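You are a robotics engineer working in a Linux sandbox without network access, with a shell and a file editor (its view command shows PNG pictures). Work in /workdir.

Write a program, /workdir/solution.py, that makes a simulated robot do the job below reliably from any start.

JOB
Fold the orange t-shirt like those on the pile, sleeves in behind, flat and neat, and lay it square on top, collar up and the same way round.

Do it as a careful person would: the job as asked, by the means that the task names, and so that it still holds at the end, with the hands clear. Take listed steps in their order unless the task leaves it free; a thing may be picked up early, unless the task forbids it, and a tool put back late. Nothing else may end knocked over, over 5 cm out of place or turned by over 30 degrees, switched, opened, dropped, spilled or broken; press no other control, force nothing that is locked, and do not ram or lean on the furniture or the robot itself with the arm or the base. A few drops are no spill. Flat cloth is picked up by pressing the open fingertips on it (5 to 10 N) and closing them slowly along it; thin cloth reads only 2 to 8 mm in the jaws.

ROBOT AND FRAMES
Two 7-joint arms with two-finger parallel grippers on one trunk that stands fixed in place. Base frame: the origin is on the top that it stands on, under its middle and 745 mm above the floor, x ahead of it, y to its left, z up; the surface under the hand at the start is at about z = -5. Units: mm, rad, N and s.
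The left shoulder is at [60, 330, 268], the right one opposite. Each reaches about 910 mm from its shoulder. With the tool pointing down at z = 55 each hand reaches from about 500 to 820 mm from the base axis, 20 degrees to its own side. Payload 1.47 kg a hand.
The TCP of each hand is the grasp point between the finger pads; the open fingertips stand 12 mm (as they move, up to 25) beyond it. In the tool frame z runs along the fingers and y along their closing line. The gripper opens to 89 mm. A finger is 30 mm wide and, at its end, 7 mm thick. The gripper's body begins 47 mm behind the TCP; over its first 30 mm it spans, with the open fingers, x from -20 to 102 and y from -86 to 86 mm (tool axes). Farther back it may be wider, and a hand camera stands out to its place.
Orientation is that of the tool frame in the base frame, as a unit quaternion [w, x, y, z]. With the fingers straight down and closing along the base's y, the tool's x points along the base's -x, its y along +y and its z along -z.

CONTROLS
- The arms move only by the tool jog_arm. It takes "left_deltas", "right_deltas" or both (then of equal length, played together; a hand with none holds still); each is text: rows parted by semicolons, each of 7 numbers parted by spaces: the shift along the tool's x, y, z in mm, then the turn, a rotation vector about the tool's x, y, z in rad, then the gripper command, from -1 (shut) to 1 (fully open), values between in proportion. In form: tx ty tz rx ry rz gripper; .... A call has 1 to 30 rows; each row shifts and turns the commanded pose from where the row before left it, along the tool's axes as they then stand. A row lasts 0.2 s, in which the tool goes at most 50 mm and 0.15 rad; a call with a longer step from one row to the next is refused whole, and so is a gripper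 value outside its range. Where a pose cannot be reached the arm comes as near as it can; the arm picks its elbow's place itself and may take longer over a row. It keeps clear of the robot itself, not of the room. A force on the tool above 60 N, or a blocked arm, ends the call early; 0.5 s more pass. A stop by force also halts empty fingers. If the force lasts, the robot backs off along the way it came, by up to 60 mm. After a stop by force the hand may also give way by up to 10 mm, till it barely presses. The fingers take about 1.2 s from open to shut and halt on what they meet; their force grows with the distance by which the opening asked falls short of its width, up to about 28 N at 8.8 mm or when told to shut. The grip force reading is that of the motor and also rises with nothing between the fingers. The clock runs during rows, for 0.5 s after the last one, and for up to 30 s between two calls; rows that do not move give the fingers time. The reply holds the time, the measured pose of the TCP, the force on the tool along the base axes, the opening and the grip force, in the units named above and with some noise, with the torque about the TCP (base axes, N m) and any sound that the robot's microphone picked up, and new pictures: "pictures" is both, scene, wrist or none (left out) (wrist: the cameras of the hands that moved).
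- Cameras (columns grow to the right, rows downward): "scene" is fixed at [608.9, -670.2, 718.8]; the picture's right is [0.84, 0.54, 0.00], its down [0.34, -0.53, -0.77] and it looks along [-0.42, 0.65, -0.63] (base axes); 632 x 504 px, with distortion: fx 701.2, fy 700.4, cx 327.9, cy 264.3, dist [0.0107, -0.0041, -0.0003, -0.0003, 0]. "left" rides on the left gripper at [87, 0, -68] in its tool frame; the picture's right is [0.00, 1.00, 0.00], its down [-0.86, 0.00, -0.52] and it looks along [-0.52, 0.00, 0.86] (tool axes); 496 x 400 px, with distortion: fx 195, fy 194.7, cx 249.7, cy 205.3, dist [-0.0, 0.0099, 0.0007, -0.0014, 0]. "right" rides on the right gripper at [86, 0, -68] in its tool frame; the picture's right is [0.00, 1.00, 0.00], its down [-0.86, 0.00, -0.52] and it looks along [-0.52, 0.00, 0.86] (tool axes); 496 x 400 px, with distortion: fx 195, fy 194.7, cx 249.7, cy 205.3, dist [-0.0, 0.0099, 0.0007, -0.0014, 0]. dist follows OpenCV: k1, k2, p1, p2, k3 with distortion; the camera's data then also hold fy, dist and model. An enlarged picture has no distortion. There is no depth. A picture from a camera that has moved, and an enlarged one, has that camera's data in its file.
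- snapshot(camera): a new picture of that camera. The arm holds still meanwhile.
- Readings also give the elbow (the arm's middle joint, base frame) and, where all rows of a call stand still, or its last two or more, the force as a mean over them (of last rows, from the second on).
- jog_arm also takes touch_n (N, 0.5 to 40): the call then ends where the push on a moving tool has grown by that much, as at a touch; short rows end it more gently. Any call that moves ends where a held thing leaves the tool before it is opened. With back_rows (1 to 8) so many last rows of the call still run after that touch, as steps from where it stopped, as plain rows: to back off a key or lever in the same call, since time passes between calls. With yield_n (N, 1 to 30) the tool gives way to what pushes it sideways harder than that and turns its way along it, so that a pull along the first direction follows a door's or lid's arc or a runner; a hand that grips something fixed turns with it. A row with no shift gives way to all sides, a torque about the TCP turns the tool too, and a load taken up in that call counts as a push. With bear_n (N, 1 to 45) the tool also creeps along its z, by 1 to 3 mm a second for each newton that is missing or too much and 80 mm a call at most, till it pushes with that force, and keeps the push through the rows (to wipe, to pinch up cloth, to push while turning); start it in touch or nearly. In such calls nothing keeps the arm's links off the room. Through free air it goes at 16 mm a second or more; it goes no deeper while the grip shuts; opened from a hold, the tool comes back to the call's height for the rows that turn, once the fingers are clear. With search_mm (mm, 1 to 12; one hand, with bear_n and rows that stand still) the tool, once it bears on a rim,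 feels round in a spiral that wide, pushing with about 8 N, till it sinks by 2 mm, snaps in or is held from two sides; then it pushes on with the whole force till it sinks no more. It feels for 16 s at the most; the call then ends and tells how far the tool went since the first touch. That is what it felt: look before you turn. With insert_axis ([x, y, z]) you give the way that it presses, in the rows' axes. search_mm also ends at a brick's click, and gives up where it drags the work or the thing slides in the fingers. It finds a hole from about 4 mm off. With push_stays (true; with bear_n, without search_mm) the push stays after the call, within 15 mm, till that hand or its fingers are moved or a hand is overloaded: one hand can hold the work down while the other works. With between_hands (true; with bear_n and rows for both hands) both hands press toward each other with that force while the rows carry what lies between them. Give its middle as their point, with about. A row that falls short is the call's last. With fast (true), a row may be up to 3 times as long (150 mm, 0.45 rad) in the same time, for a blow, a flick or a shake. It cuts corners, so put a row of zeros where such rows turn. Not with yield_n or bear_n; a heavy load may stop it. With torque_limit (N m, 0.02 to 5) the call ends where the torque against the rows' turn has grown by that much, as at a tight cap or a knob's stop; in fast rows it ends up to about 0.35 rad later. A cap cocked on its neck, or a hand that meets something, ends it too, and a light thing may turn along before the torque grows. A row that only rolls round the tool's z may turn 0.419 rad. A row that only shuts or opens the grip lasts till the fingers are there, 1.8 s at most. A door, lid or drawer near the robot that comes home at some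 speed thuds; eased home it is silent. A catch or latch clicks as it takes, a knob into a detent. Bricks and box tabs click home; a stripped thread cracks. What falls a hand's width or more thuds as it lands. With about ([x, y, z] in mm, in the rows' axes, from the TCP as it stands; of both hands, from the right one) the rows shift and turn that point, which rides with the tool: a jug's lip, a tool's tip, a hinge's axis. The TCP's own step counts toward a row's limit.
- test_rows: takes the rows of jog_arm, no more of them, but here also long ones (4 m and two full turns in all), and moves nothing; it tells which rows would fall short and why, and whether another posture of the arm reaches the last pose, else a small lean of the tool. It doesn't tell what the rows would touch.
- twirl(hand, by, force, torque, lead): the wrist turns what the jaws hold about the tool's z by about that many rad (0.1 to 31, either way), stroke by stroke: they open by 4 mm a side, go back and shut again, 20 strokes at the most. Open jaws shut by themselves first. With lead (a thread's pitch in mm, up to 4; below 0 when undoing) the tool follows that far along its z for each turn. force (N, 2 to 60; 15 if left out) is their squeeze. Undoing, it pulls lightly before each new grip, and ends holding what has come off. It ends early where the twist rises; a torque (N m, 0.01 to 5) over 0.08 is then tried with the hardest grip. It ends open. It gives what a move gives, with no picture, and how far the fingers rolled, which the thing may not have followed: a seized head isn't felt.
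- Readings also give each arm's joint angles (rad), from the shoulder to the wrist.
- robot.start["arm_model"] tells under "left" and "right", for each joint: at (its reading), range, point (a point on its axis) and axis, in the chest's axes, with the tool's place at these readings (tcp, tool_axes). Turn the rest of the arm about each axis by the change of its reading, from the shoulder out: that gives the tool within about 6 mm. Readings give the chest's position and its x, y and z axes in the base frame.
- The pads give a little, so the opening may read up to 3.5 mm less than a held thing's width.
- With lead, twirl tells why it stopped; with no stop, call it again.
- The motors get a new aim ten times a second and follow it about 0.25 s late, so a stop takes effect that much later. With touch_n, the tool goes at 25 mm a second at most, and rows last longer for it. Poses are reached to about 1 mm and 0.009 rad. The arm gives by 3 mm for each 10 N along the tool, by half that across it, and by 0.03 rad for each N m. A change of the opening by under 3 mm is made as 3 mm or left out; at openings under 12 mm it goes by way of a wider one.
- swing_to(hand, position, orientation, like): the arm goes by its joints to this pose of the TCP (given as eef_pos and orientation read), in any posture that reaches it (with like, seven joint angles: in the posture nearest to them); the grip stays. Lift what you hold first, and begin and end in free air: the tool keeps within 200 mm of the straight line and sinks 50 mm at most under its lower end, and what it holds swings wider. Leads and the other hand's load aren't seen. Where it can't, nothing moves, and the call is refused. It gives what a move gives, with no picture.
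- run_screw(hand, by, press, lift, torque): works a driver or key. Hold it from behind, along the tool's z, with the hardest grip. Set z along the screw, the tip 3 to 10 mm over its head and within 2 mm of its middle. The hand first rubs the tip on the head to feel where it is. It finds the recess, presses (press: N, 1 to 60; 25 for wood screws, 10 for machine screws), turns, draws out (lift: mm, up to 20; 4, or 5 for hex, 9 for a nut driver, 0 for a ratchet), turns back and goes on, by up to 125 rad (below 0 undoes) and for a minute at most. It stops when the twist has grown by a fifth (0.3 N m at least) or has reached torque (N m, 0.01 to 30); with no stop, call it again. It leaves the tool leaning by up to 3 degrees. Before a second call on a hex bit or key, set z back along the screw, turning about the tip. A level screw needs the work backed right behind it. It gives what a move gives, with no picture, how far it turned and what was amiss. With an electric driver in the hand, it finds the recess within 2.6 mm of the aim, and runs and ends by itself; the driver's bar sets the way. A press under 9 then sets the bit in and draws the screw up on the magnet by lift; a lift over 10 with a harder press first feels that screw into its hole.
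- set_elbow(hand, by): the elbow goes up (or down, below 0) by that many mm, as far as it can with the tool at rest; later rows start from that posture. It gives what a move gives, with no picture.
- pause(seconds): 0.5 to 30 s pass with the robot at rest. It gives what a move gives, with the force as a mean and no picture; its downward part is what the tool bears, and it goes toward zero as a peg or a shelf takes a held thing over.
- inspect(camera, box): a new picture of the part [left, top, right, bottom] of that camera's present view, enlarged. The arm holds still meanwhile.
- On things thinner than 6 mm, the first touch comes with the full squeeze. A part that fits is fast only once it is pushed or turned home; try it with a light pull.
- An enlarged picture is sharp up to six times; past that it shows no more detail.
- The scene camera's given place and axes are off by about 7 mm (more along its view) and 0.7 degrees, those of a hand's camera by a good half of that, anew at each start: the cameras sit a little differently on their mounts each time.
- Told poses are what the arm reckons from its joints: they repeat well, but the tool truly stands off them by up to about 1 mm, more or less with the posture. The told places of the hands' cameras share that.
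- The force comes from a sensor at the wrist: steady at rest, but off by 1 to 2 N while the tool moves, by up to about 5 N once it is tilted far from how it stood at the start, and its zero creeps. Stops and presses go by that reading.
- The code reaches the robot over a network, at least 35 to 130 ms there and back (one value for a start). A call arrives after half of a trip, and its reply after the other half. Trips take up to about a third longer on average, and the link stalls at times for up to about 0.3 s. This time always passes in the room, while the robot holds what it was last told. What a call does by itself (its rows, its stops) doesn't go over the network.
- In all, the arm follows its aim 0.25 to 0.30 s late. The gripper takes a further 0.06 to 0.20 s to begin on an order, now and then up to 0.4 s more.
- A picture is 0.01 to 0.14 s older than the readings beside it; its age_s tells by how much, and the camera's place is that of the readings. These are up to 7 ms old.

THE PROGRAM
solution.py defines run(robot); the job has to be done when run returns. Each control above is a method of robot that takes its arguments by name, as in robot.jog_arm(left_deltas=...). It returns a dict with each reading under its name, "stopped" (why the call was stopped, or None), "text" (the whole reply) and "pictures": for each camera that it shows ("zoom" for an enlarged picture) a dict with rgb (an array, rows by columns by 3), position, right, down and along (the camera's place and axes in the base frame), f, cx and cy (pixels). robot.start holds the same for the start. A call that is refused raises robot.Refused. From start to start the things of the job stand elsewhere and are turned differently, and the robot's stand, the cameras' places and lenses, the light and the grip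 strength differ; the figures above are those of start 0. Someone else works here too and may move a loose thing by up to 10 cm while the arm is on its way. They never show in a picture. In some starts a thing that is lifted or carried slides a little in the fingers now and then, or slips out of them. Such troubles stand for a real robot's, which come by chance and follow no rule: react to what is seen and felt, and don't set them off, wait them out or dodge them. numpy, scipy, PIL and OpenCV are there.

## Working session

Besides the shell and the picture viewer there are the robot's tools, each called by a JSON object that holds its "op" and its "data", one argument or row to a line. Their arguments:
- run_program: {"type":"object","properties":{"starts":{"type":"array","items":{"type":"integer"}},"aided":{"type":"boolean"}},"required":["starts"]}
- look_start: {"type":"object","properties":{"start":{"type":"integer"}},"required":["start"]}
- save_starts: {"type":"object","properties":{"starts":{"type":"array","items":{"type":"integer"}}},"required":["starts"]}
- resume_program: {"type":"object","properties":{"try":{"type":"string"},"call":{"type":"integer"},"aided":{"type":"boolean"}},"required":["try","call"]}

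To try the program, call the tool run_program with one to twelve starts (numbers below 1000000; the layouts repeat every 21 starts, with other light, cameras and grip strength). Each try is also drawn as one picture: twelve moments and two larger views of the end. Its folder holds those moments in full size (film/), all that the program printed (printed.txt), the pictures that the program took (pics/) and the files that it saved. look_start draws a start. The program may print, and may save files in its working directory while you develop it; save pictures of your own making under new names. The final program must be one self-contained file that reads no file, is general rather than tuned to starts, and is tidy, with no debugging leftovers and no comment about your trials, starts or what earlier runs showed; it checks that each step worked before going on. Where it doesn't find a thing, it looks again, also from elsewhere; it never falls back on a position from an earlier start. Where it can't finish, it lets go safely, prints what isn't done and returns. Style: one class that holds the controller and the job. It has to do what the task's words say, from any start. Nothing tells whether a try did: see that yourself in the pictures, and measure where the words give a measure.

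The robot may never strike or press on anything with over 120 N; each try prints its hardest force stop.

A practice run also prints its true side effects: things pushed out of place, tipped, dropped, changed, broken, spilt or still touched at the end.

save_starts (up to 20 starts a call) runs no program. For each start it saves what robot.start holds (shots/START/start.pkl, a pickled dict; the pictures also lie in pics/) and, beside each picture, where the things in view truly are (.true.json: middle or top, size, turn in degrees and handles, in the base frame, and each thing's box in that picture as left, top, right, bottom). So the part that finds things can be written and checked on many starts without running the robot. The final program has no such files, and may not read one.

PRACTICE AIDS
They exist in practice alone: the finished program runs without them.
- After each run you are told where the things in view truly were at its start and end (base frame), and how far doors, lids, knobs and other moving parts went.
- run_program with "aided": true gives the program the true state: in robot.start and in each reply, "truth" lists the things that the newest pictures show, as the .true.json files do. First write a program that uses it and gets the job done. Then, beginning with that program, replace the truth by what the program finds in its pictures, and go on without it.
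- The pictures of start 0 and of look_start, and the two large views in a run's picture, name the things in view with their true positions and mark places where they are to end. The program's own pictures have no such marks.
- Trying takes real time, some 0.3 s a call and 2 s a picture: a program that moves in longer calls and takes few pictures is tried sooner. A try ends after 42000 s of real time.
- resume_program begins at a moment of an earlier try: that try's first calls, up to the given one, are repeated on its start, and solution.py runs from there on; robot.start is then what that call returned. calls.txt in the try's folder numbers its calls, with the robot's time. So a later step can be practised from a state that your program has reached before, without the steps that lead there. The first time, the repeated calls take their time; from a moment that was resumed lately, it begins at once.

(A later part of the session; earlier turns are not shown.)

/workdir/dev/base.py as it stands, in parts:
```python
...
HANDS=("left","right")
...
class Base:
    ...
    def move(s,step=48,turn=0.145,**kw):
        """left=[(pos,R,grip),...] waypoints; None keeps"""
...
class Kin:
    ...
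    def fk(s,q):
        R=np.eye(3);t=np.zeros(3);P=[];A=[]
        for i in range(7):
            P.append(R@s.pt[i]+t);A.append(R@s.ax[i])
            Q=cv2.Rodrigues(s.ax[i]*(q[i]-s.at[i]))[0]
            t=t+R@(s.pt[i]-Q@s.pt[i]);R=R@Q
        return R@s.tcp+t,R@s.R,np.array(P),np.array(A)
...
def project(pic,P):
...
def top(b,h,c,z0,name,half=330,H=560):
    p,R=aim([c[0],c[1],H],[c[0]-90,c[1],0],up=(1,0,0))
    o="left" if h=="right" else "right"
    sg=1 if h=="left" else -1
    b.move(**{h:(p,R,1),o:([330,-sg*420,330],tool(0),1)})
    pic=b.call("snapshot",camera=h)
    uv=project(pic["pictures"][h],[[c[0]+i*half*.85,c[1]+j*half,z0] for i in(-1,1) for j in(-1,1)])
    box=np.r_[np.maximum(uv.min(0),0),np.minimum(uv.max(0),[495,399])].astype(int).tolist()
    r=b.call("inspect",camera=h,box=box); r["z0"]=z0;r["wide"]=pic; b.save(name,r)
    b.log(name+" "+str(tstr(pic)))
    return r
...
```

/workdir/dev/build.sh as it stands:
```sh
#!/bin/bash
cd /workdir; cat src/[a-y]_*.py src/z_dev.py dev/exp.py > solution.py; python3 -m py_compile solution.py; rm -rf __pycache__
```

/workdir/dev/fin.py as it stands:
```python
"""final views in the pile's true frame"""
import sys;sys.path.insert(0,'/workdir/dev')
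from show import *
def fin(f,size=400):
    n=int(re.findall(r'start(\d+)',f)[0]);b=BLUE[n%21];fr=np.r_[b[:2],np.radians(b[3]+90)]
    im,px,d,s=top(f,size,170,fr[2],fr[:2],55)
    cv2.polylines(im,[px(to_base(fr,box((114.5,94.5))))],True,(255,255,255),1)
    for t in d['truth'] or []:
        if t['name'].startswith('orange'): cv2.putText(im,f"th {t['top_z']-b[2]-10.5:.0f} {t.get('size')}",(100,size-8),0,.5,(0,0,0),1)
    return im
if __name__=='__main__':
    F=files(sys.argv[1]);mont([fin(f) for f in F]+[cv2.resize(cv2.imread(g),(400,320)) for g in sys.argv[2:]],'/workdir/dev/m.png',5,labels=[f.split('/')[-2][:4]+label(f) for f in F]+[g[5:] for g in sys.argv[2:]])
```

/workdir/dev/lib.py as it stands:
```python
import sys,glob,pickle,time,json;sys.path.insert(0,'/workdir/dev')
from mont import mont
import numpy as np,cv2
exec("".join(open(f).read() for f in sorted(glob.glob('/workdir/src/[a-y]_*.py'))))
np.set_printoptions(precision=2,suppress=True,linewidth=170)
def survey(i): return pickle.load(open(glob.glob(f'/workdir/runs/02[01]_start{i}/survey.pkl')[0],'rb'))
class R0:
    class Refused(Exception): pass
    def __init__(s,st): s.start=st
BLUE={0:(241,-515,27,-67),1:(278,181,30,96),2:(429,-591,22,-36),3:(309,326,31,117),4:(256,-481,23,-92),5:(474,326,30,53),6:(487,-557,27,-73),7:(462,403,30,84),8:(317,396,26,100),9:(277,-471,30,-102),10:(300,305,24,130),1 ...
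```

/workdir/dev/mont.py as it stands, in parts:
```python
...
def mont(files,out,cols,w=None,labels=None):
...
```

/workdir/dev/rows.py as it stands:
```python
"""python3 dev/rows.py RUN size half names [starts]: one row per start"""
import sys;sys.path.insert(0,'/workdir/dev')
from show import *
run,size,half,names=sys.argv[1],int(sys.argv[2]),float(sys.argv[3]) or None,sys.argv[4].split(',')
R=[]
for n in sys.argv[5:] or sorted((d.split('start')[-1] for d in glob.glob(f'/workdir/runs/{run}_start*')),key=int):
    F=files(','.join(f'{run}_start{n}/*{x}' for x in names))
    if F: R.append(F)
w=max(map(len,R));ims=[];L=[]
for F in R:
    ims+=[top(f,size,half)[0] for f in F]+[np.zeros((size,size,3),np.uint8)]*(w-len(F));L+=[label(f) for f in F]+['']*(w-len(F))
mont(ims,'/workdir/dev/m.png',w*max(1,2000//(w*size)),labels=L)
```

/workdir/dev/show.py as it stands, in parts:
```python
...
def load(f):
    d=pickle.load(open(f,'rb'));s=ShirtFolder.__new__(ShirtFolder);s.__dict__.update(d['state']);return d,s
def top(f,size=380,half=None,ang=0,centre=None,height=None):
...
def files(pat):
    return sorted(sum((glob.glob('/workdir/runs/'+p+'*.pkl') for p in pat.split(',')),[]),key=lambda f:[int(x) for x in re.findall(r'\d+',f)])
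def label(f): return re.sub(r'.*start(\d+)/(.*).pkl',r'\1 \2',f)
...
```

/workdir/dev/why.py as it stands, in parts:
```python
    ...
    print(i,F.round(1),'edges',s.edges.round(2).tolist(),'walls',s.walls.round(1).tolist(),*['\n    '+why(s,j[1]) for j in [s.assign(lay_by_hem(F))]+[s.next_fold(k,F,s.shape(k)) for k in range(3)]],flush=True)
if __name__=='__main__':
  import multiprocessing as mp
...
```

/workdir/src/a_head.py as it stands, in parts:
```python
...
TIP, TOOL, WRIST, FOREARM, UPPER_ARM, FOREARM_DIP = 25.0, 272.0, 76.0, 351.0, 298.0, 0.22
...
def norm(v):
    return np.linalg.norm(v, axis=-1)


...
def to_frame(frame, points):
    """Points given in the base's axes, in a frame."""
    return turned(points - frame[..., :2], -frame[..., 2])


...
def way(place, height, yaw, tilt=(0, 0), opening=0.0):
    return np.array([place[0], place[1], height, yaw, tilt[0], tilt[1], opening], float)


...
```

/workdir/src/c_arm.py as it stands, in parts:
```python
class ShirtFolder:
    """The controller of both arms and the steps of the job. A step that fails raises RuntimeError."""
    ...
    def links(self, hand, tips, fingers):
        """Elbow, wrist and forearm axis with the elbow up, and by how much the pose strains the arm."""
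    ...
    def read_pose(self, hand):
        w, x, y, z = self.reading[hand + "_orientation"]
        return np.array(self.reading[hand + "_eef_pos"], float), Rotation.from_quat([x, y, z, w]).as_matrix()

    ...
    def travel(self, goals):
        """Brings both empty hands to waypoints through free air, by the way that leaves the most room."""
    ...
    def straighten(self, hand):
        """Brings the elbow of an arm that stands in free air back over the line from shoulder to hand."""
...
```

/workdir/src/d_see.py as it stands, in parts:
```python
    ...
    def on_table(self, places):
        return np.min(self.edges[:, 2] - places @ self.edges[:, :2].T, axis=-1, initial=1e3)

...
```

```bash
cd /workdir && cat > /tmp/t3.py <<'EOF'
import sys;sys.path.insert(0,'/workdir/dev')
from show import *
import base
D=pickle.load(open('runs/044_start9/data.pkl','rb'));print(D[0][-1][:600])
for h,roll,z,tilt,t in D:
    m=[(int(a),b) for a,b in re.findall(r'\(row (\d+): ([^;]*);',t)];first=[int(x) for x in re.findall(r'fall short: rows? (\d+)',t)]
    if z==3 and tilt==0: print('\n',h,roll,end=': ')
    print(z,tilt,360-10*min(first) if first else None,m[0][1][-18:] if m else '',end=' | ')
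print()
D=pickle.load(open('runs/044_start30/data.pkl','rb'));st=pickle.load(open('shots/9/start.pkl','rb'));s=ShirtFolder(R0(st))
def off(h,r):
    s.reading=r;p,A=s.read_pose(h);return round(norm(s.links(h,p+TIP*A[:,2],A[:,2])[0]-r[h+'_elbow']))
for h,k,x,b,a in D[:45]:
    print(k,len(x) if k=='jog' else '',round(a['t']-b['t'],1),off(h,b),off(h,a),np.round(a[h+'_joint angles'],2),a['stopped'] or '',x if k=='refused' else '')
print([a['text'][:300] for h,k,x,b,a in D if k=='elbow'][0])
EOF
python3 /tmp/t3.py
```

```text
left hand would fall short: row 19, 20, 21, 22, 23, 24, 25 (row 19: joint 4 at its end (1 is at the shoulder); short by 10.0 mm and 0.0 rad; no clear posture reaches the last pose from here; it does with the tool turned by [-0.07, 0.244, 0.0] rad about the base axes)

 left 0: 3 0 170 s at the shoulder) | 3 0.2 130 t the robot's body | 100 0 120 t the robot's body | 100 0.2 None  | 250 0 None  | 250 0.2 None  | 450 0 None  | 450 0.2 None  | 
 left 0.8: 3 0 170 s at the shoulder) | 3 0.2 130 t the robot's body | 100 0 110 s at the shoulder) | 100 0.2 None  | 250 0 None  | 250 0.2 None  | 450 0 None  | 450 0.2 None  | 
 left 1.57: 3 0 170 s at the shoulder) | 3 0.2 130 t the robot's body | 100 0 130 t the robot's body | 100 0.2 110 t the robot's body | 250 0 None  | 250 0.2 None  | 450 0 None  | 450 0.2 None  | 
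 left 2.4: 3 0 200 s at the shoulder) | 3 0.2 130 t the robot's body | 100 0 130 s at the shoulder) | 100 0.2 None  | 250 0 None  | 250 0.2 None  | 450 0 None  | 450 0.2 None  | 
 left -1.57: 3 0 170 s at the shoulder) | 3 0.2 130 t the robot's body | 100 0 130 t the robot's body | 100 0.2 110 t the robot's body | 250 0 None  | 250 0.2 None  | 450 0 None  | 450 0.2 None  | 
 right 0: 3 0 180 t the robot's body | 3 0.2 120 t the robot's body | 100 0 120 t the robot's body | 100 0.2 None  | 250 0 None  | 250 0.2 None  | 450 0 None  | 450 0.2 None  | 
 right 0.8: 3 0 180 t the robot's body | 3 0.2 130 t the robot's body | 100 0 110 s at the shoulder) | 100 0.2 None  | 250 0 None  | 250 0.2 None  | 450 0 None  | 450 0.2 None  | 
 right 1.57: 3 0 180 t the robot's body | 3 0.2 130 t the robot's body | 100 0 130 t the robot's body | 100 0.2 110 t the robot's body | 250 0 None  | 250 0.2 None  | 450 0 None  | 450 0.2 None  | 
 right 2.4: 3 0 180 t the robot's body | 3 0.2 120 t the robot's body | 100 0 120 t the robot's body | 100 0.2 None  | 250 0 None  | 250 0.2 None  | 450 0 None  | 450 0.2 None  | 
 right -1.57: 3 0 180 t the robot's body | 3 0.2 130 t the robot's body | 100 0 130 t the robot's body | 100 0.2 110 t the robot's body | 250 0 None  | 250 0.2 None  | 450 0 None  | 450 0.2 None  | 
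jog 4 1.5 25 24 [ 0.3  -0.25 -0.32  2.38 -0.1   1.    0.46]  
elbow  0.9 24 24 [ 0.3  -0.25 -0.32  2.38 -0.1   1.    0.46]  
swing  1.2 24 3 [-0.   -0.24 -0.03  2.38 -0.01  1.    0.39]  
jog 4 1.4 3 11 [ 0.01 -0.47  0.07  2.27 -0.02  1.44  0.38]  
elbow  1.0 11 12 [ 0.01 -0.47  0.07  2.27 -0.02  1.44  0.39]  
jog 4 2.2 12 47 [ 0.12 -0.45  0.31  2.2   0.13  1.42  0.74]  
jog 2 1.1 47 51 [ 0.16 -0.37  0.44  2.1   0.16  1.39  0.92]  
elbow  0.9 51 52 [ 0.16 -0.38  0.44  2.1   0.16  1.39  0.92]  
swing  2.2 52 3 [ 0.66 -0.34  0.03  2.11  0.01  1.37  1.05]  
jog 6 2.0 3 10 [ 0.46  0.28 -0.16  1.69 -0.08  1.39  0.46]  
elbow  0.9 10 10 [ 0.46  0.28 -0.16  1.69 -0.08  1.39  0.46]  
jog 12 3.0 10 22 [ 0.37 -0.45 -0.13  1.8  -0.06  1.78  1.78]  
elbow  0.9 22 22 [ 0.37 -0.45 -0.13  1.8  -0.06  1.79  1.78]  
jog 4 1.5 22 40 [ 0.44 -0.44 -0.24  1.87 -0.08  1.72  1.28]  
jog 4 1.4 40 59 [ 0.55 -0.45 -0.39  1.93 -0.12  1.65  0.78]  
jog 4 1.4 59 72 [ 0.62 -0.44 -0.51  1.98 -0.14  1.58  0.27]  
jog 4 1.5 72 85 [ 0.74 -0.42 -0.68  2.01 -0.17  1.52 -0.25]  
jog 3 1.2 85 89 [ 0.8  -0.4  -0.78  2.03 -0.18  1.47 -0.63]  
elbow  1.1 89 68 [ 0.64 -0.35 -0.66  2.03 -0.12  1.46 -0.69]  
swing  1.6 68 4 [-0.1  -0.26 -0.05  2.03  0.07  1.46 -0.87]  
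jog 5 1.7 4 13 [-0.04 -0.37 -0.09  1.65 -0.04  1.86 -1.26]  
elbow  0.9 13 13 [-0.04 -0.37 -0.09  1.65 -0.04  1.86 -1.25]  
jog 8 2.2 13 12 [ 0.23 -0.28  0.14  2.28  0.07  0.93 -1.41]  
elbow  1.0 12 12 [ 0.23 -0.28  0.14  2.28  0.08  0.93 -1.41]  
jog 4 1.4 12 10 [ 0.27 -0.11  0.33  1.7   0.03  1.48 -0.76]  
jog 2 1.1 10 9 [ 0.36  0.1   0.42  1.26 -0.04  1.79 -0.41]  
elbow  1.0 9 9 [ 0.35  0.1   0.42  1.26 -0.04  1.79 -0.41]  
swing  1.3 9 3 [ 0.56  0.1   0.19  1.26 -0.01  1.79 -0.43]  
jog 15 3.6 3 7 [ 0.06 -0.15 -0.16  2.24 -0.02  1.16  0.57]  
elbow  1.0 7 7 [ 0.06 -0.15 -0.16  2.24 -0.02  1.16  0.57]  
jog 9 2.4 7 23 [ 0.05 -0.34  0.2   1.81  0.07  1.66  1.93]  
elbow  0.9 23 23 [ 0.05 -0.34  0.2   1.81  0.07  1.66  1.93]  
jog 4 1.5 23 16 [ 0.12 -0.35  0.13  1.87  0.05  1.61  1.43]  
jog 4 1.4 16 9 [ 0.18 -0.38  0.07  1.94  0.02  1.55  0.96]  
jog 4 1.4 9 5 [ 0.29 -0.39 -0.04  2.   -0.    1.5   0.48]  
jog 4 1.5 5 16 [ 0.36 -0.42 -0.11  2.06 -0.04  1.45  0.  ]  
jog 4 1.4 16 29 [ 0.44 -0.44 -0.19  2.12 -0.07  1.4  -0.47]  
elbow  1.0 29 29 [ 0.44 -0.44 -0.19  2.12 -0.07  1.4  -0.47]  
jog 6 1.8 29 6 [ 0.64 -0.24  0.08  1.66  0.01  1.72 -0.47]  
elbow  0.9 6 6 [ 0.64 -0.24  0.08  1.66  0.01  1.72 -0.47]  
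jog 2 1.2 6 5 [ 0.65 -0.35  0.04  1.96  0.12  1.59 -0.6 ]  
elbow  0.9 5 5 [ 0.65 -0.35  0.04  1.96  0.12  1.59 -0.6 ]  
jog 4 1.4 5 1 [ 0.57 -0.38 -0.01  2.01  0.08  1.57 -0.25]  
jog 4 1.5 1 3 [ 0.44 -0.39 -0.02  2.02  0.05  1.57  0.08]  
jog 4 1.6 3 6 [ 0.31 -0.37 -0.05  2.03  0.02  1.53  0.4 ]  
t: 18.1
left_eef_pos: [448.7, 344.6, 200.0]
left_orientation: [-0.002, 0.979, 0.204, 0.002]
left_contact_force: [-0.1, -0.1, 0.2]
left_moment: [0.02, -0.01, 0.0]
left_opening: 30.0
left_gripper_force: 0.0
left_joint angles: [0.302, -0.253, -0.321, 2.377, -0.099, 1.004, 0.456]
left_elbow: [40.8, 352.
```

```bash
cd /workdir && cat > dev/nullfit.py <<'EOF'
import sys;sys.path.insert(0,'/workdir/dev')
from show import *
import base
D=[d for d in pickle.load(open('runs/044_start30/data.pkl','rb')) if d[1]=='jog'];st=pickle.load(open('shots/9/start.pkl','rb'))
K={h:base.Kin(st['arm_model'][h],np.array(st['chest position'])) for h in HANDS}
def sim(h,q,rows,W,k,q1):
    kin=K[h];p0,R0,_,_=kin.fk(q);N=[]
    for p,R,_ in rows:
        for it in range(3):
            p0,R0,P,A=kin.fk(q);e=np.r_[(p-p0)/300,cv2.Rodrigues(R@R0.T)[0].ravel()]*(.5 if it==0 else 1)
            J=np.vstack([np.cross(A,p0-P).T/300,A.T])*W;q=q+W*(J.T@np.linalg.solve(J@J.T+1e-6*np.eye(6),e))
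        n=np.linalg.svd(J/W)[2][-1];n*=np.sign(n[2]);N.append(np.r_[n*q,n]);q=q+n*(n@(k[:7]*(k[7:]-q)))
    return q,n,np.sum(N,0)
def res(x):
    o=[]
    for h,_,rows,b,a in D:
        q1=np.array(a[h+'_joint angles']);q,n,N=sim(h,np.array(b[h+'_joint angles']),rows,np.exp(x[:7]),np.r_[x[7:14]*.01,0,0,0,1.55,0,.72,0],q1);o.append((q1-q)@n)
    return np.array(o)
x=np.zeros(14);r=res(x);print(r.round(2),r.std())
f=least_squares(lambda x:np.r_[res(x),.02*x],x,loss='soft_l1',f_scale=.03,max_nfev=12);print(f.x,res(f.x).round(2),res(f.x).std())
EOF
python3 dev/nullfit.py
```

```text
[-0.05  0.05 -0.   -0.    0.03 -0.01  0.02 -0.03  0.02 -0.02  0.02 -0.01 -0.02 -0.01 -0.01  0.03  0.02  0.01  0.01 -0.04  0.01  0.01  0.02  0.01 -0.05  0.01  0.01  0.01
  0.01  0.    0.01 -0.04  0.01  0.01  0.    0.02 -0.07  0.    0.    0.01  0.06  0.01  0.14 -0.01  0.05  0.01  0.01  0.01  0.01  0.    0.01  0.    0.   -0.    0.   -0.
 -0.   -0.    0.01 -0.03  0.05 -0.01 -0.02  0.    0.01  0.01  0.02 -0.   -0.   -0.   -0.   -0.   -0.01 -0.03 -0.02 -0.    0.03  0.   -0.02  0.01  0.    0.02  0.01  0.
  0.01 -0.06  0.01  0.01 -0.02  0.01  0.    0.01  0.01  0.    0.   -0.03  0.04  0.02  0.    0.02 -0.07  0.01 -0.02  0.01  0.01  0.02 -0.04  0.    0.  ] 0.02585566367759681
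[-0.11 -0.09 -0.13  0.25 -0.06  0.24 -0.1   0.15  0.02 -0.01 -0.07  0.21  0.24  0.32] [-0.05  0.06  0.    0.    0.02 -0.01  0.01 -0.04  0.01 -0.03  0.01 -0.01 -0.   -0.01 -0.    0.01  0.02  0.    0.   -0.05  0.    0.    0.02  0.   -0.05  0.01  0.01  0.01
  0.    0.    0.01 -0.04  0.01  0.01  0.    0.01 -0.04 -0.01  0.    0.02  0.04  0.01  0.14  0.01  0.03  0.01  0.01  0.01  0.01  0.    0.01  0.    0.    0.    0.    0.
  0.    0.   -0.   -0.05  0.05 -0.    0.   -0.01  0.    0.01  0.02 -0.   -0.   -0.   -0.   -0.01 -0.02 -0.02 -0.01 -0.    0.01  0.   -0.03  0.01  0.   -0.    0.02 -0.
  0.   -0.07  0.    0.01 -0.02  0.01  0.    0.    0.    0.    0.   -0.03  0.02  0.01  0.    0.02 -0.09  0.   -0.03  0.    0.    0.   -0.05  0.    0.  ] 0.025014002974251194
```

```bash
cd /workdir && python3 dev/rows.py 043 200 330 trail_out,free_hem,turn_over,fold,stack
```

```text
(no output)
```

View /workdir/dev/m.png

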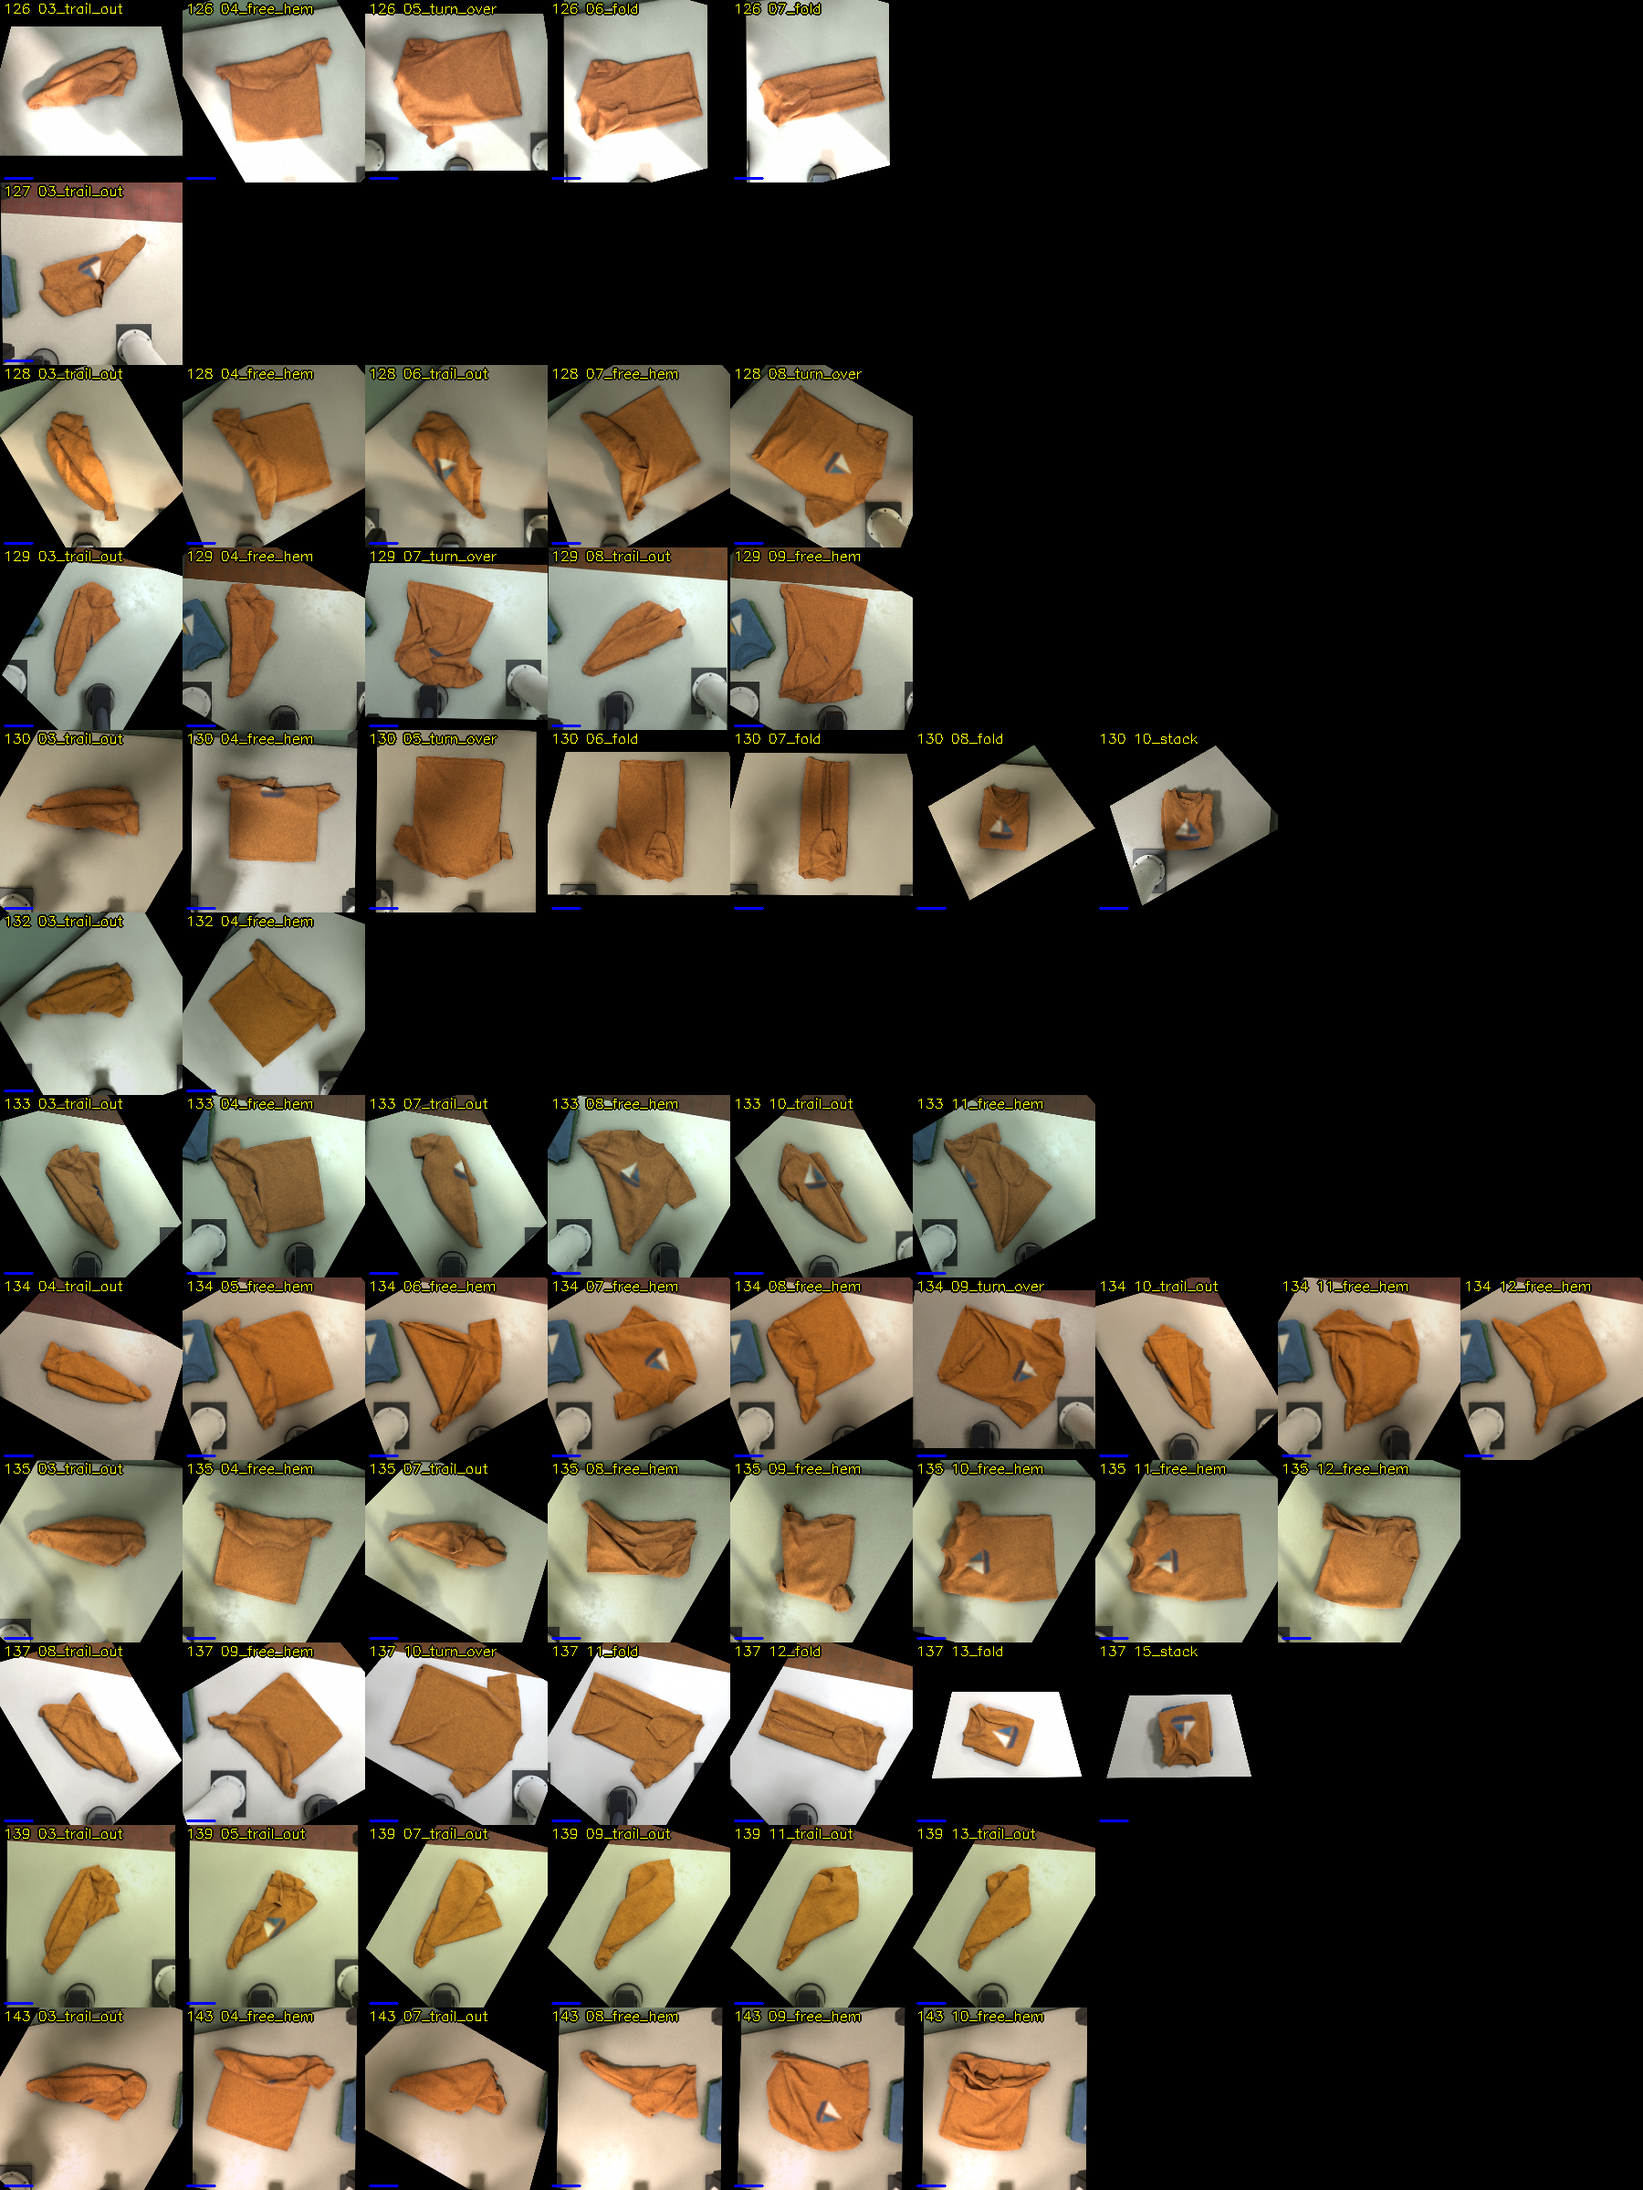

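```bash
cd /workdir && cat > /tmp/t4.py <<'EOF'
import sys;sys.path.insert(0,'/workdir/dev')
from fin import *
ims=[]
for n in (130,137):
    ims+=[top(files(f'043_start{n}/*turn_over')[-1],400,270)[0]]+[top(f,400,h)[0] for f,h in zip(files(f'043_start{n}/*fold')[1:],(250,170))]+[fin(files(f'043_start{n}/*stack')[-1])]
    ims.append(cv2.resize(cv2.imread(f'runs/043_start{n}/film.png')[600:,100:600],(400,400)))
mont(ims,'/workdir/dev/m.png',5)
EOF
python3 /tmp/t4.py; grep -h HOLD runs/043_start137/log.txt | tail -6
```

```text
#65 [1063s t=None] HOLD room=9 right:[155.0, -121.0] yaw=0.9 tilt=0.00 left:[404.0, 213.0] yaw=0.9 tilt=0.00
#74 [1496s t=None] HOLD room=39 right:[276.0, -71.0] yaw=0.7 tilt=0.50 left:[484.0, 111.0] yaw=0.7 tilt=0.50
#85 [2010s t=None] HOLD room=16 left:[516.0, 47.0] yaw=-1.9 tilt=0.55 right:[485.0, -269.0] yaw=1.2 tilt=0.55
#91 [2194s t=None] HOLD room=-5 left:[253.0, 165.0] yaw=-2.0 tilt=0.55 right:[57.0, -85.0] yaw=1.2 tilt=0.55
#98 [2419s t=None] HOLD room=20 right:[315.0, -282.0] yaw=-0.9 tilt=0.42 left:[188.0, -233.0] yaw=0.3 tilt=0.42
#107 [2819s t=None] HOLD room=71 left:[426.0, 51.0] yaw=-1.9 tilt=0.42
```

View /workdir/dev/m.png

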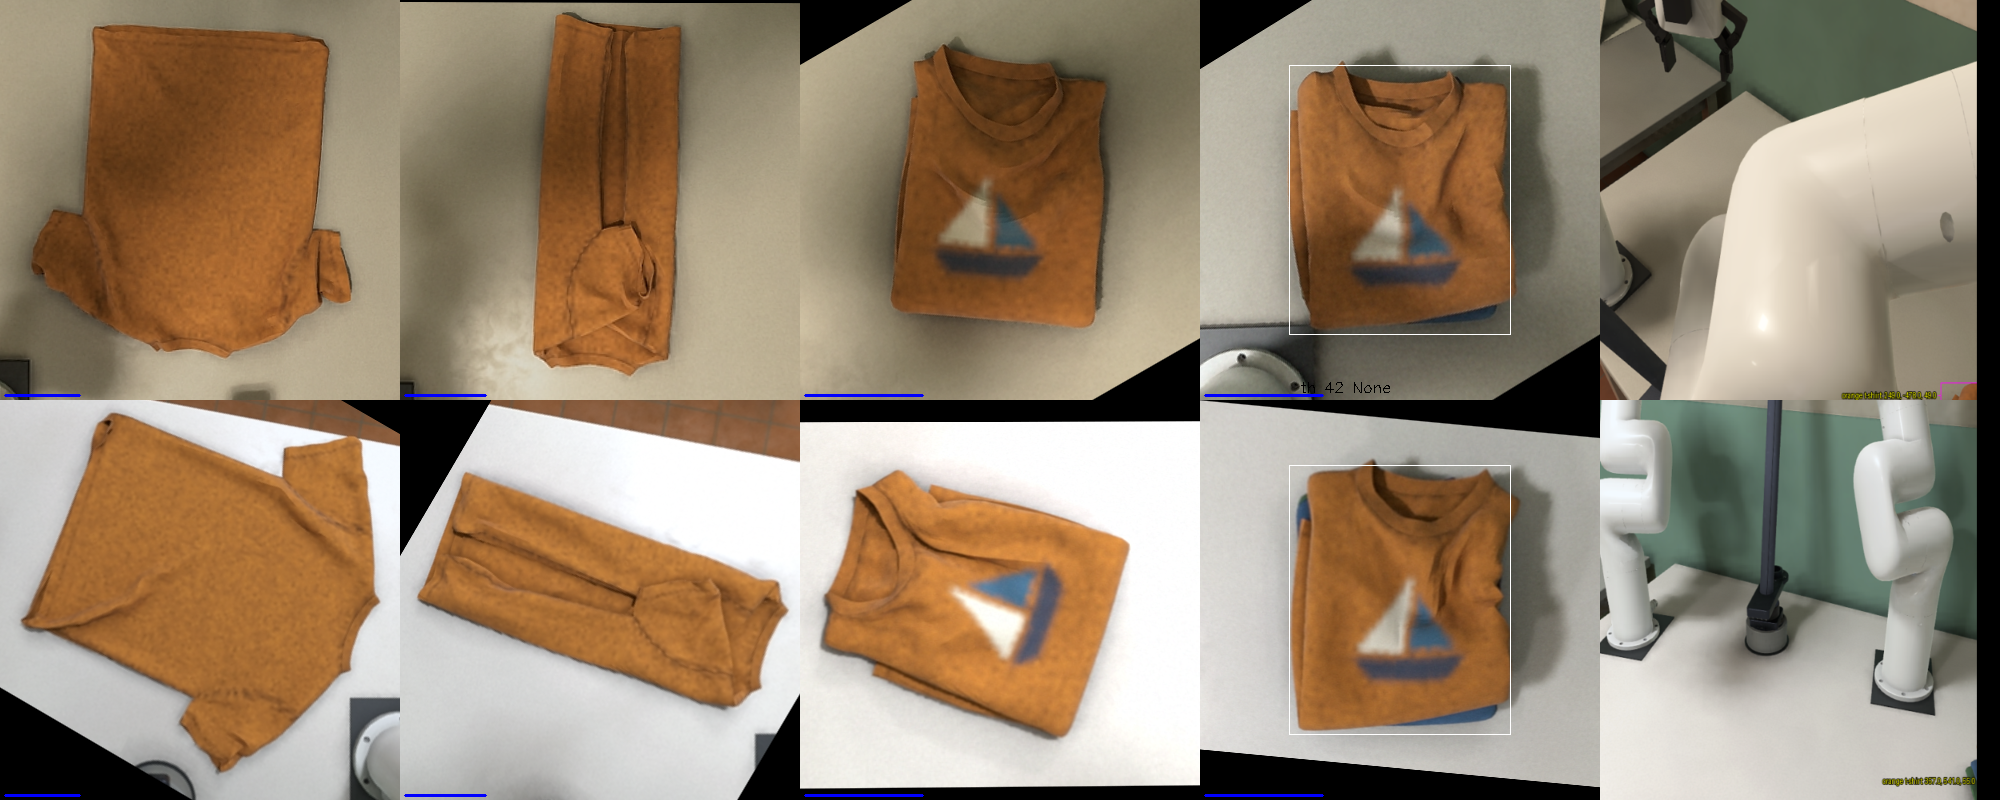

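```bash
cd /workdir && cp -r src old/src_043 && cat > dev/balls.py <<'EOF'
import sys;sys.path.insert(0,'/workdir/dev')
from lib import *
import base
# from joint, to joint, share, axis joint, inward, radius
ARM=[(1,2,0,1,0,55),(1,2,0,1,75,55),(1,2,.25,1,80,50),(1,2,.45,1,40,55),(1,2,.7,1,0,50),(1,2,.9,3,20,50),(3,4,0,3,10,55),(3,4,0,3,-60,50),(3,4,.25,3,-40,55),(3,4,.5,5,0,48),(3,4,.75,5,45,42),(3,4,1,5,45,45),(3,4,1,5,-10,45)]
ims=[];L=[]
def over(st,r,pic,Z,crop=None):
    im=cv2.resize(pic['rgb'][...,::-1].copy(),None,fx=Z,fy=Z)
    for h in HANDS:
        K=base.Kin(st['arm_model'][h],np.array(st['chest position']));_,_,P,A=K.fk(np.array(r[h+'_joint angles']));sg=-1 if h=='left' else 1
        for k,(a,b,f,j,l,R) in enumerate(ARM):
            C=P[a]+f*(P[b]-P[a])+sg*l*A[j];d=(C-pic['position'])@pic['along']
            if d>200: q=tuple(int(v) for v in Z*base.project(pic,C));cv2.circle(im,q,int(R*Z*pic['f']/d),(0,0,255),1);cv2.putText(im,str(k),q,0,.4,(255,0,0))
    return cv2.resize(im,(660,530))
if __name__=='__main__':
  for n in(5,7,11,18,8,16):
    st=pickle.load(open(f'/workdir/shots/{n}/start.pkl','rb'));ims.append(over(st,st,st['pictures']['scene'],1.05));L.append(str(n))
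  mont(ims,'/workdir/dev/m.png',3,labels=L)
EOF
cat > dev/exp.py <<'EOF'
RESUME = {}
ROUNDS = 1
class Exp(Dev):
    def vary(s, n): s.n = n
    def do_job(s):
        out = []
        s.travel({"left": way((450, 380), 300, 0, opening=89), "right": way((480, -200), 150, 0, opening=30)})
        for h in HANDS: s.straighten(h)
        for w in (way((330, 330), 330, -1.57, (0, -1.5), 89), way((300, 330), 560, -1.57, (0, -1.7), 89)):
            s.lean = lambda hand, track, steps=0: track
            try: s.move({"left": [w]}, pictures="wrist")
            except RuntimeError as e: print(e)
            out.append(s.reading)
        for w in (way((520, -50), 150, 0, opening=30), way((420, -560), 150, 0, opening=30), way((330, -40), 130, 1.57, opening=30)):
            try: s.move({"left": [s.state["left"]], "right": [w]}, pictures="both")
            except RuntimeError as e: print(e)
            out.append(s.reading)
        pickle.dump(out, open("data.pkl", "wb"))
EOF
dev/build.sh; python3 dev/balls.py
```

```text
(no output)
```

View /workdir/dev/m.png

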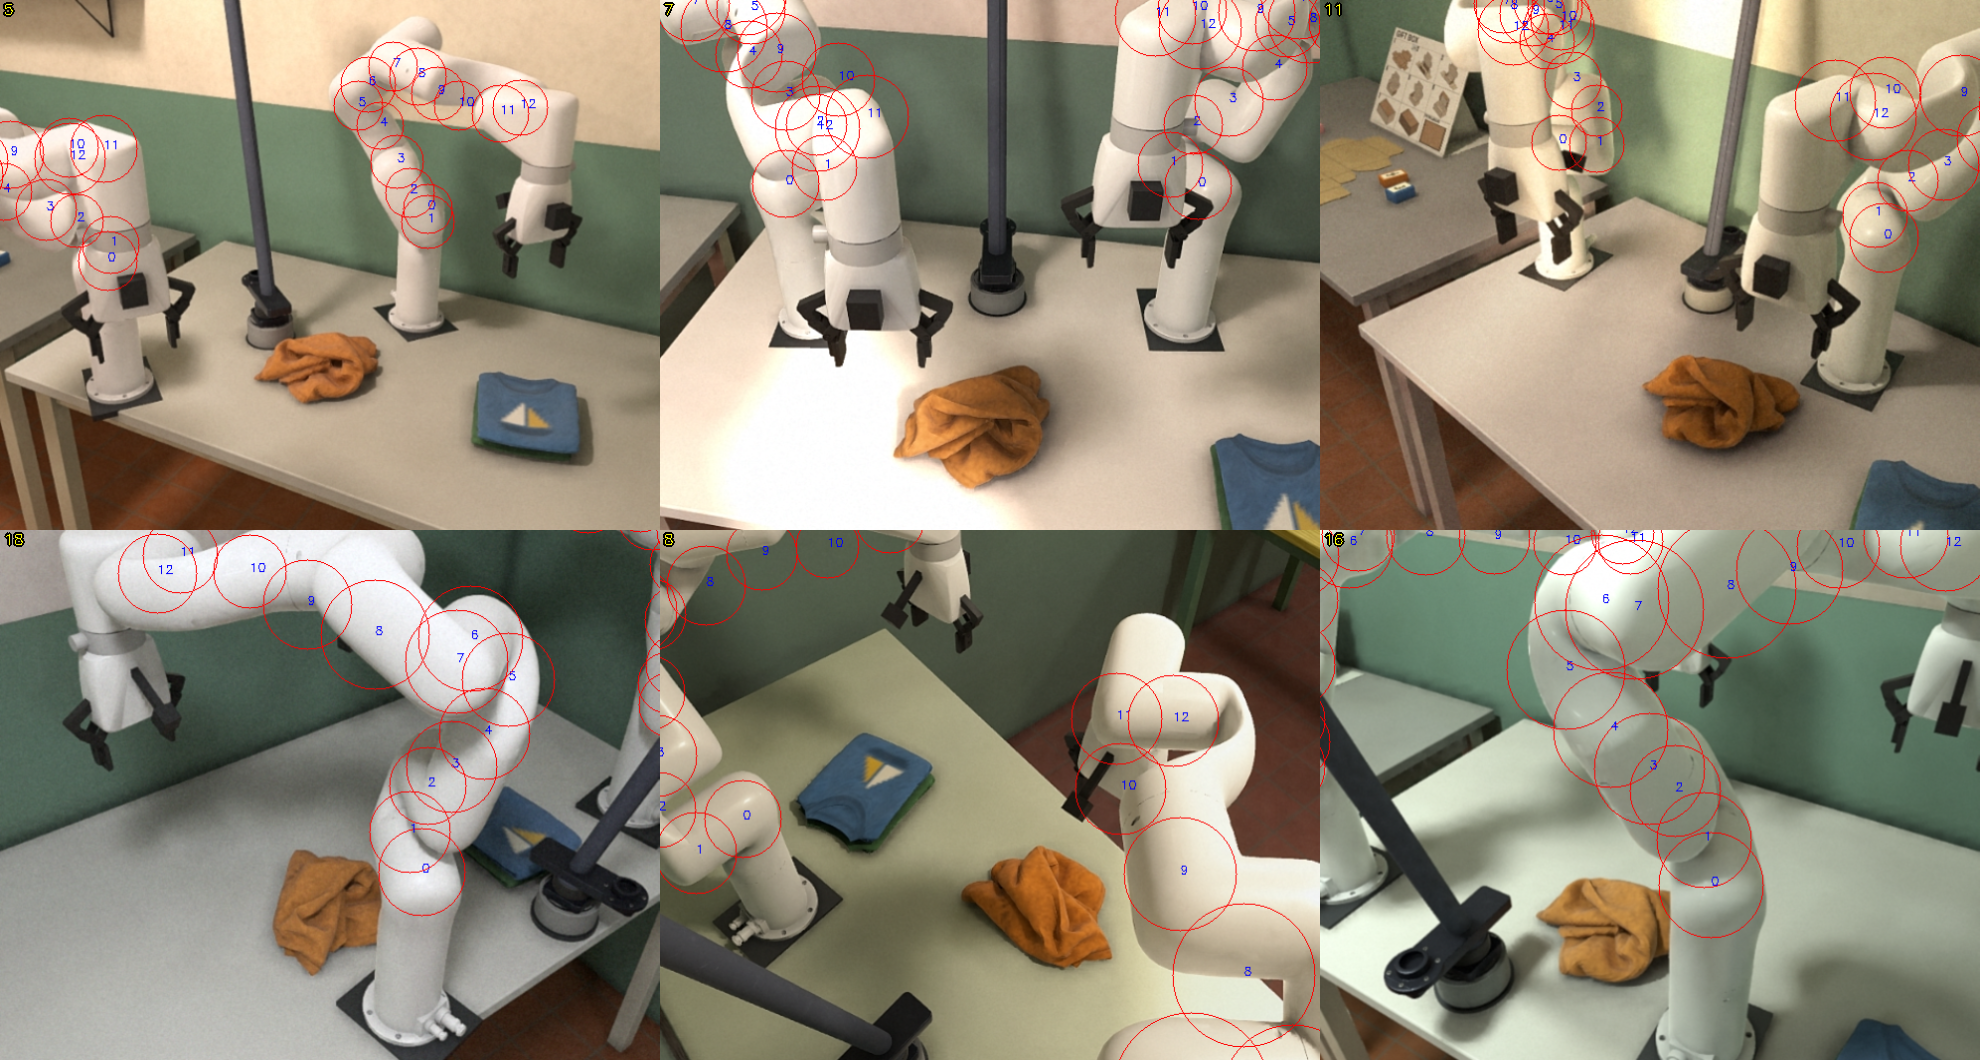

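```bash
cd /workdir && cat > /tmp/t5.py <<'EOF'
import sys;sys.path.insert(0,'/workdir/dev')
from show import *
import scipy;print(scipy.__version__,np.__version__)
for f in files('043_*/*free_hem,043_*/*turn_over'):
    d,s=load(f);t=[t for t in d['truth'] if t['name'].startswith('orange')][0]
    print(label(f),to_frame(s.frame,np.array(t['own_corners']+[t['neck']])[:,:2]).round().astype(int).tolist(),s.on_table(np.array(t['own_corners'])[:2,:2]).round())
v=np.random.rand(10000,3);t=time.time();M=Rotation.from_rotvec(v).as_matrix();print(time.time()-t);t=time.time();M@M;print(time.time()-t)
A=np.random.rand(10000,6,6);t=time.time();np.linalg.solve(A,A[...,:1]);print(time.time()-t)
EOF
python3 /tmp/t5.py
```

```text
1.16.1 2.3.5
126 04_free_hem [[56, 205], [-5, -102], [304, -199], [280, 176], [215, -14]] [251. 309.]
126 05_turn_over [[3, -154], [0, 156], [346, 202], [333, -160], [423, -11]] [209. 239.]
128 04_free_hem [[55, 199], [1, -89], [321, -208], [308, 183], [222, -18]] [222. 274.]
128 07_free_hem [[21, -174], [4, 132], [318, 206], [309, -179], [187, 20]] [186. 272.]
128 08_turn_over [[8, 150], [1, -157], [327, -233], [360, 147], [425, -11]] [119. 186.]
129 04_free_hem [[192, -26], [297, -182], [301, -181], [295, 186], [231, -21]] [180.  28.]
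129 07_turn_over [[281, 138], [51, 149], [142, -142], [325, -152], [122, -171]] [113.  77.]
129 09_free_hem [[42, -161], [311, -203], [149, 107], [39, 184], [276, 215]] [40.  7.]
130 04_free_hem [[36, 147], [36, -159], [257, -235], [310, 171], [306, -30]] [314. 327.]
130 05_turn_over [[-8, -155], [4, 152], [348, 190], [325, -211], [422, -8]] [129. 128.]
132 04_free_hem [[53, 178], [7, -131], [277, -182], [280, 190], [256, -47]] [124. 321.]
133 04_free_hem [[84, 204], [2, -89], [290, -191], [322, 170], [269, -42]] [378.  91.]
133 08_free_hem [[159, 56], [331, 224], [23, 132], [309, -207], [90, -120]] [299. 222.]
133 11_free_hem [[48, 98], [301, 219], [91, -22], [148, -184], [272, -198]] [271. 243.]
134 05_free_hem [[29, 174], [17, -107], [312, -160], [277, 191], [228, -25]] [325.  85.]
134 06_free_hem [[128, -29], [294, -192], [-2, -80], [354, 160], [121, 144]] [211. 168.]
134 07_free_hem [[147, -169], [329, -139], [331, 162], [113, -19], [87, 163]] [105. 232.]
134 08_free_hem [[30, -231], [31, 66], [326, 175], [226, -114], [207, -46]] [-11. 236.]
134 09_turn_over [[15, 127], [24, -130], [350, -164], [348, 198], [415, -22]] [ 97. 352.]
134 11_free_hem [[255, -144], [233, -187], [15, -66], [344, 191], [111, 150]] [187. 138.]
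134 12_free_hem [[50, 124], [25, -172], [302, -202], [337, 214], [205, 9]] [295.  35.]
135 04_free_hem [[32, 163], [17, -147], [306, -207], [283, 192], [204, -16]] [344. 281.]
135 08_free_hem [[316, 201], [83, 139], [172, -181], [144, -90], [328, -201]] [124. 364.]
135 09_free_hem [[331, 127], [323, -108], [-11, -138], [35, 71], [114, 1]] [121. 165.]
135 10_free_hem [[72, -250], [340, -160], [320, 165], [110, 51], [99, 175]] [320. 156.]
135 11_free_hem [[72, -250], [340, -160], [320, 165], [110, 51], [99, 175]] [320. 156.]
135 12_free_hem [[63, -155], [8, 119], [319, 150], [210, -112], [274, -77]] [325. 314.]
137 09_free_hem [[35, 184], [22, -117], [329, -210], [296, 191], [204, 5]] [259.  80.]
137 10_turn_over [[7, -142], [3, 146], [324, 251], [331, -218], [422, 17]] [326.  43.]
143 04_free_hem [[61, 209], [-1, -89], [308, -222], [306, 171], [256, -32]] [331. 278.]
143 08_free_hem [[313, 209], [213, -40], [177, -225], [130, -77], [313, -203]] [ 91. 261.]
143 09_free_hem [[312, 171], [154, 144], [100, -63], [322, -165], [103, -186]] [103. 262.]
143 10_free_hem [[51, -94], [35, 178], [204, 166], [319, -163], [222, 41]] [326. 366.]
0.0005321502685546875
0.0004878044128417969
0.0037605762481689453
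```

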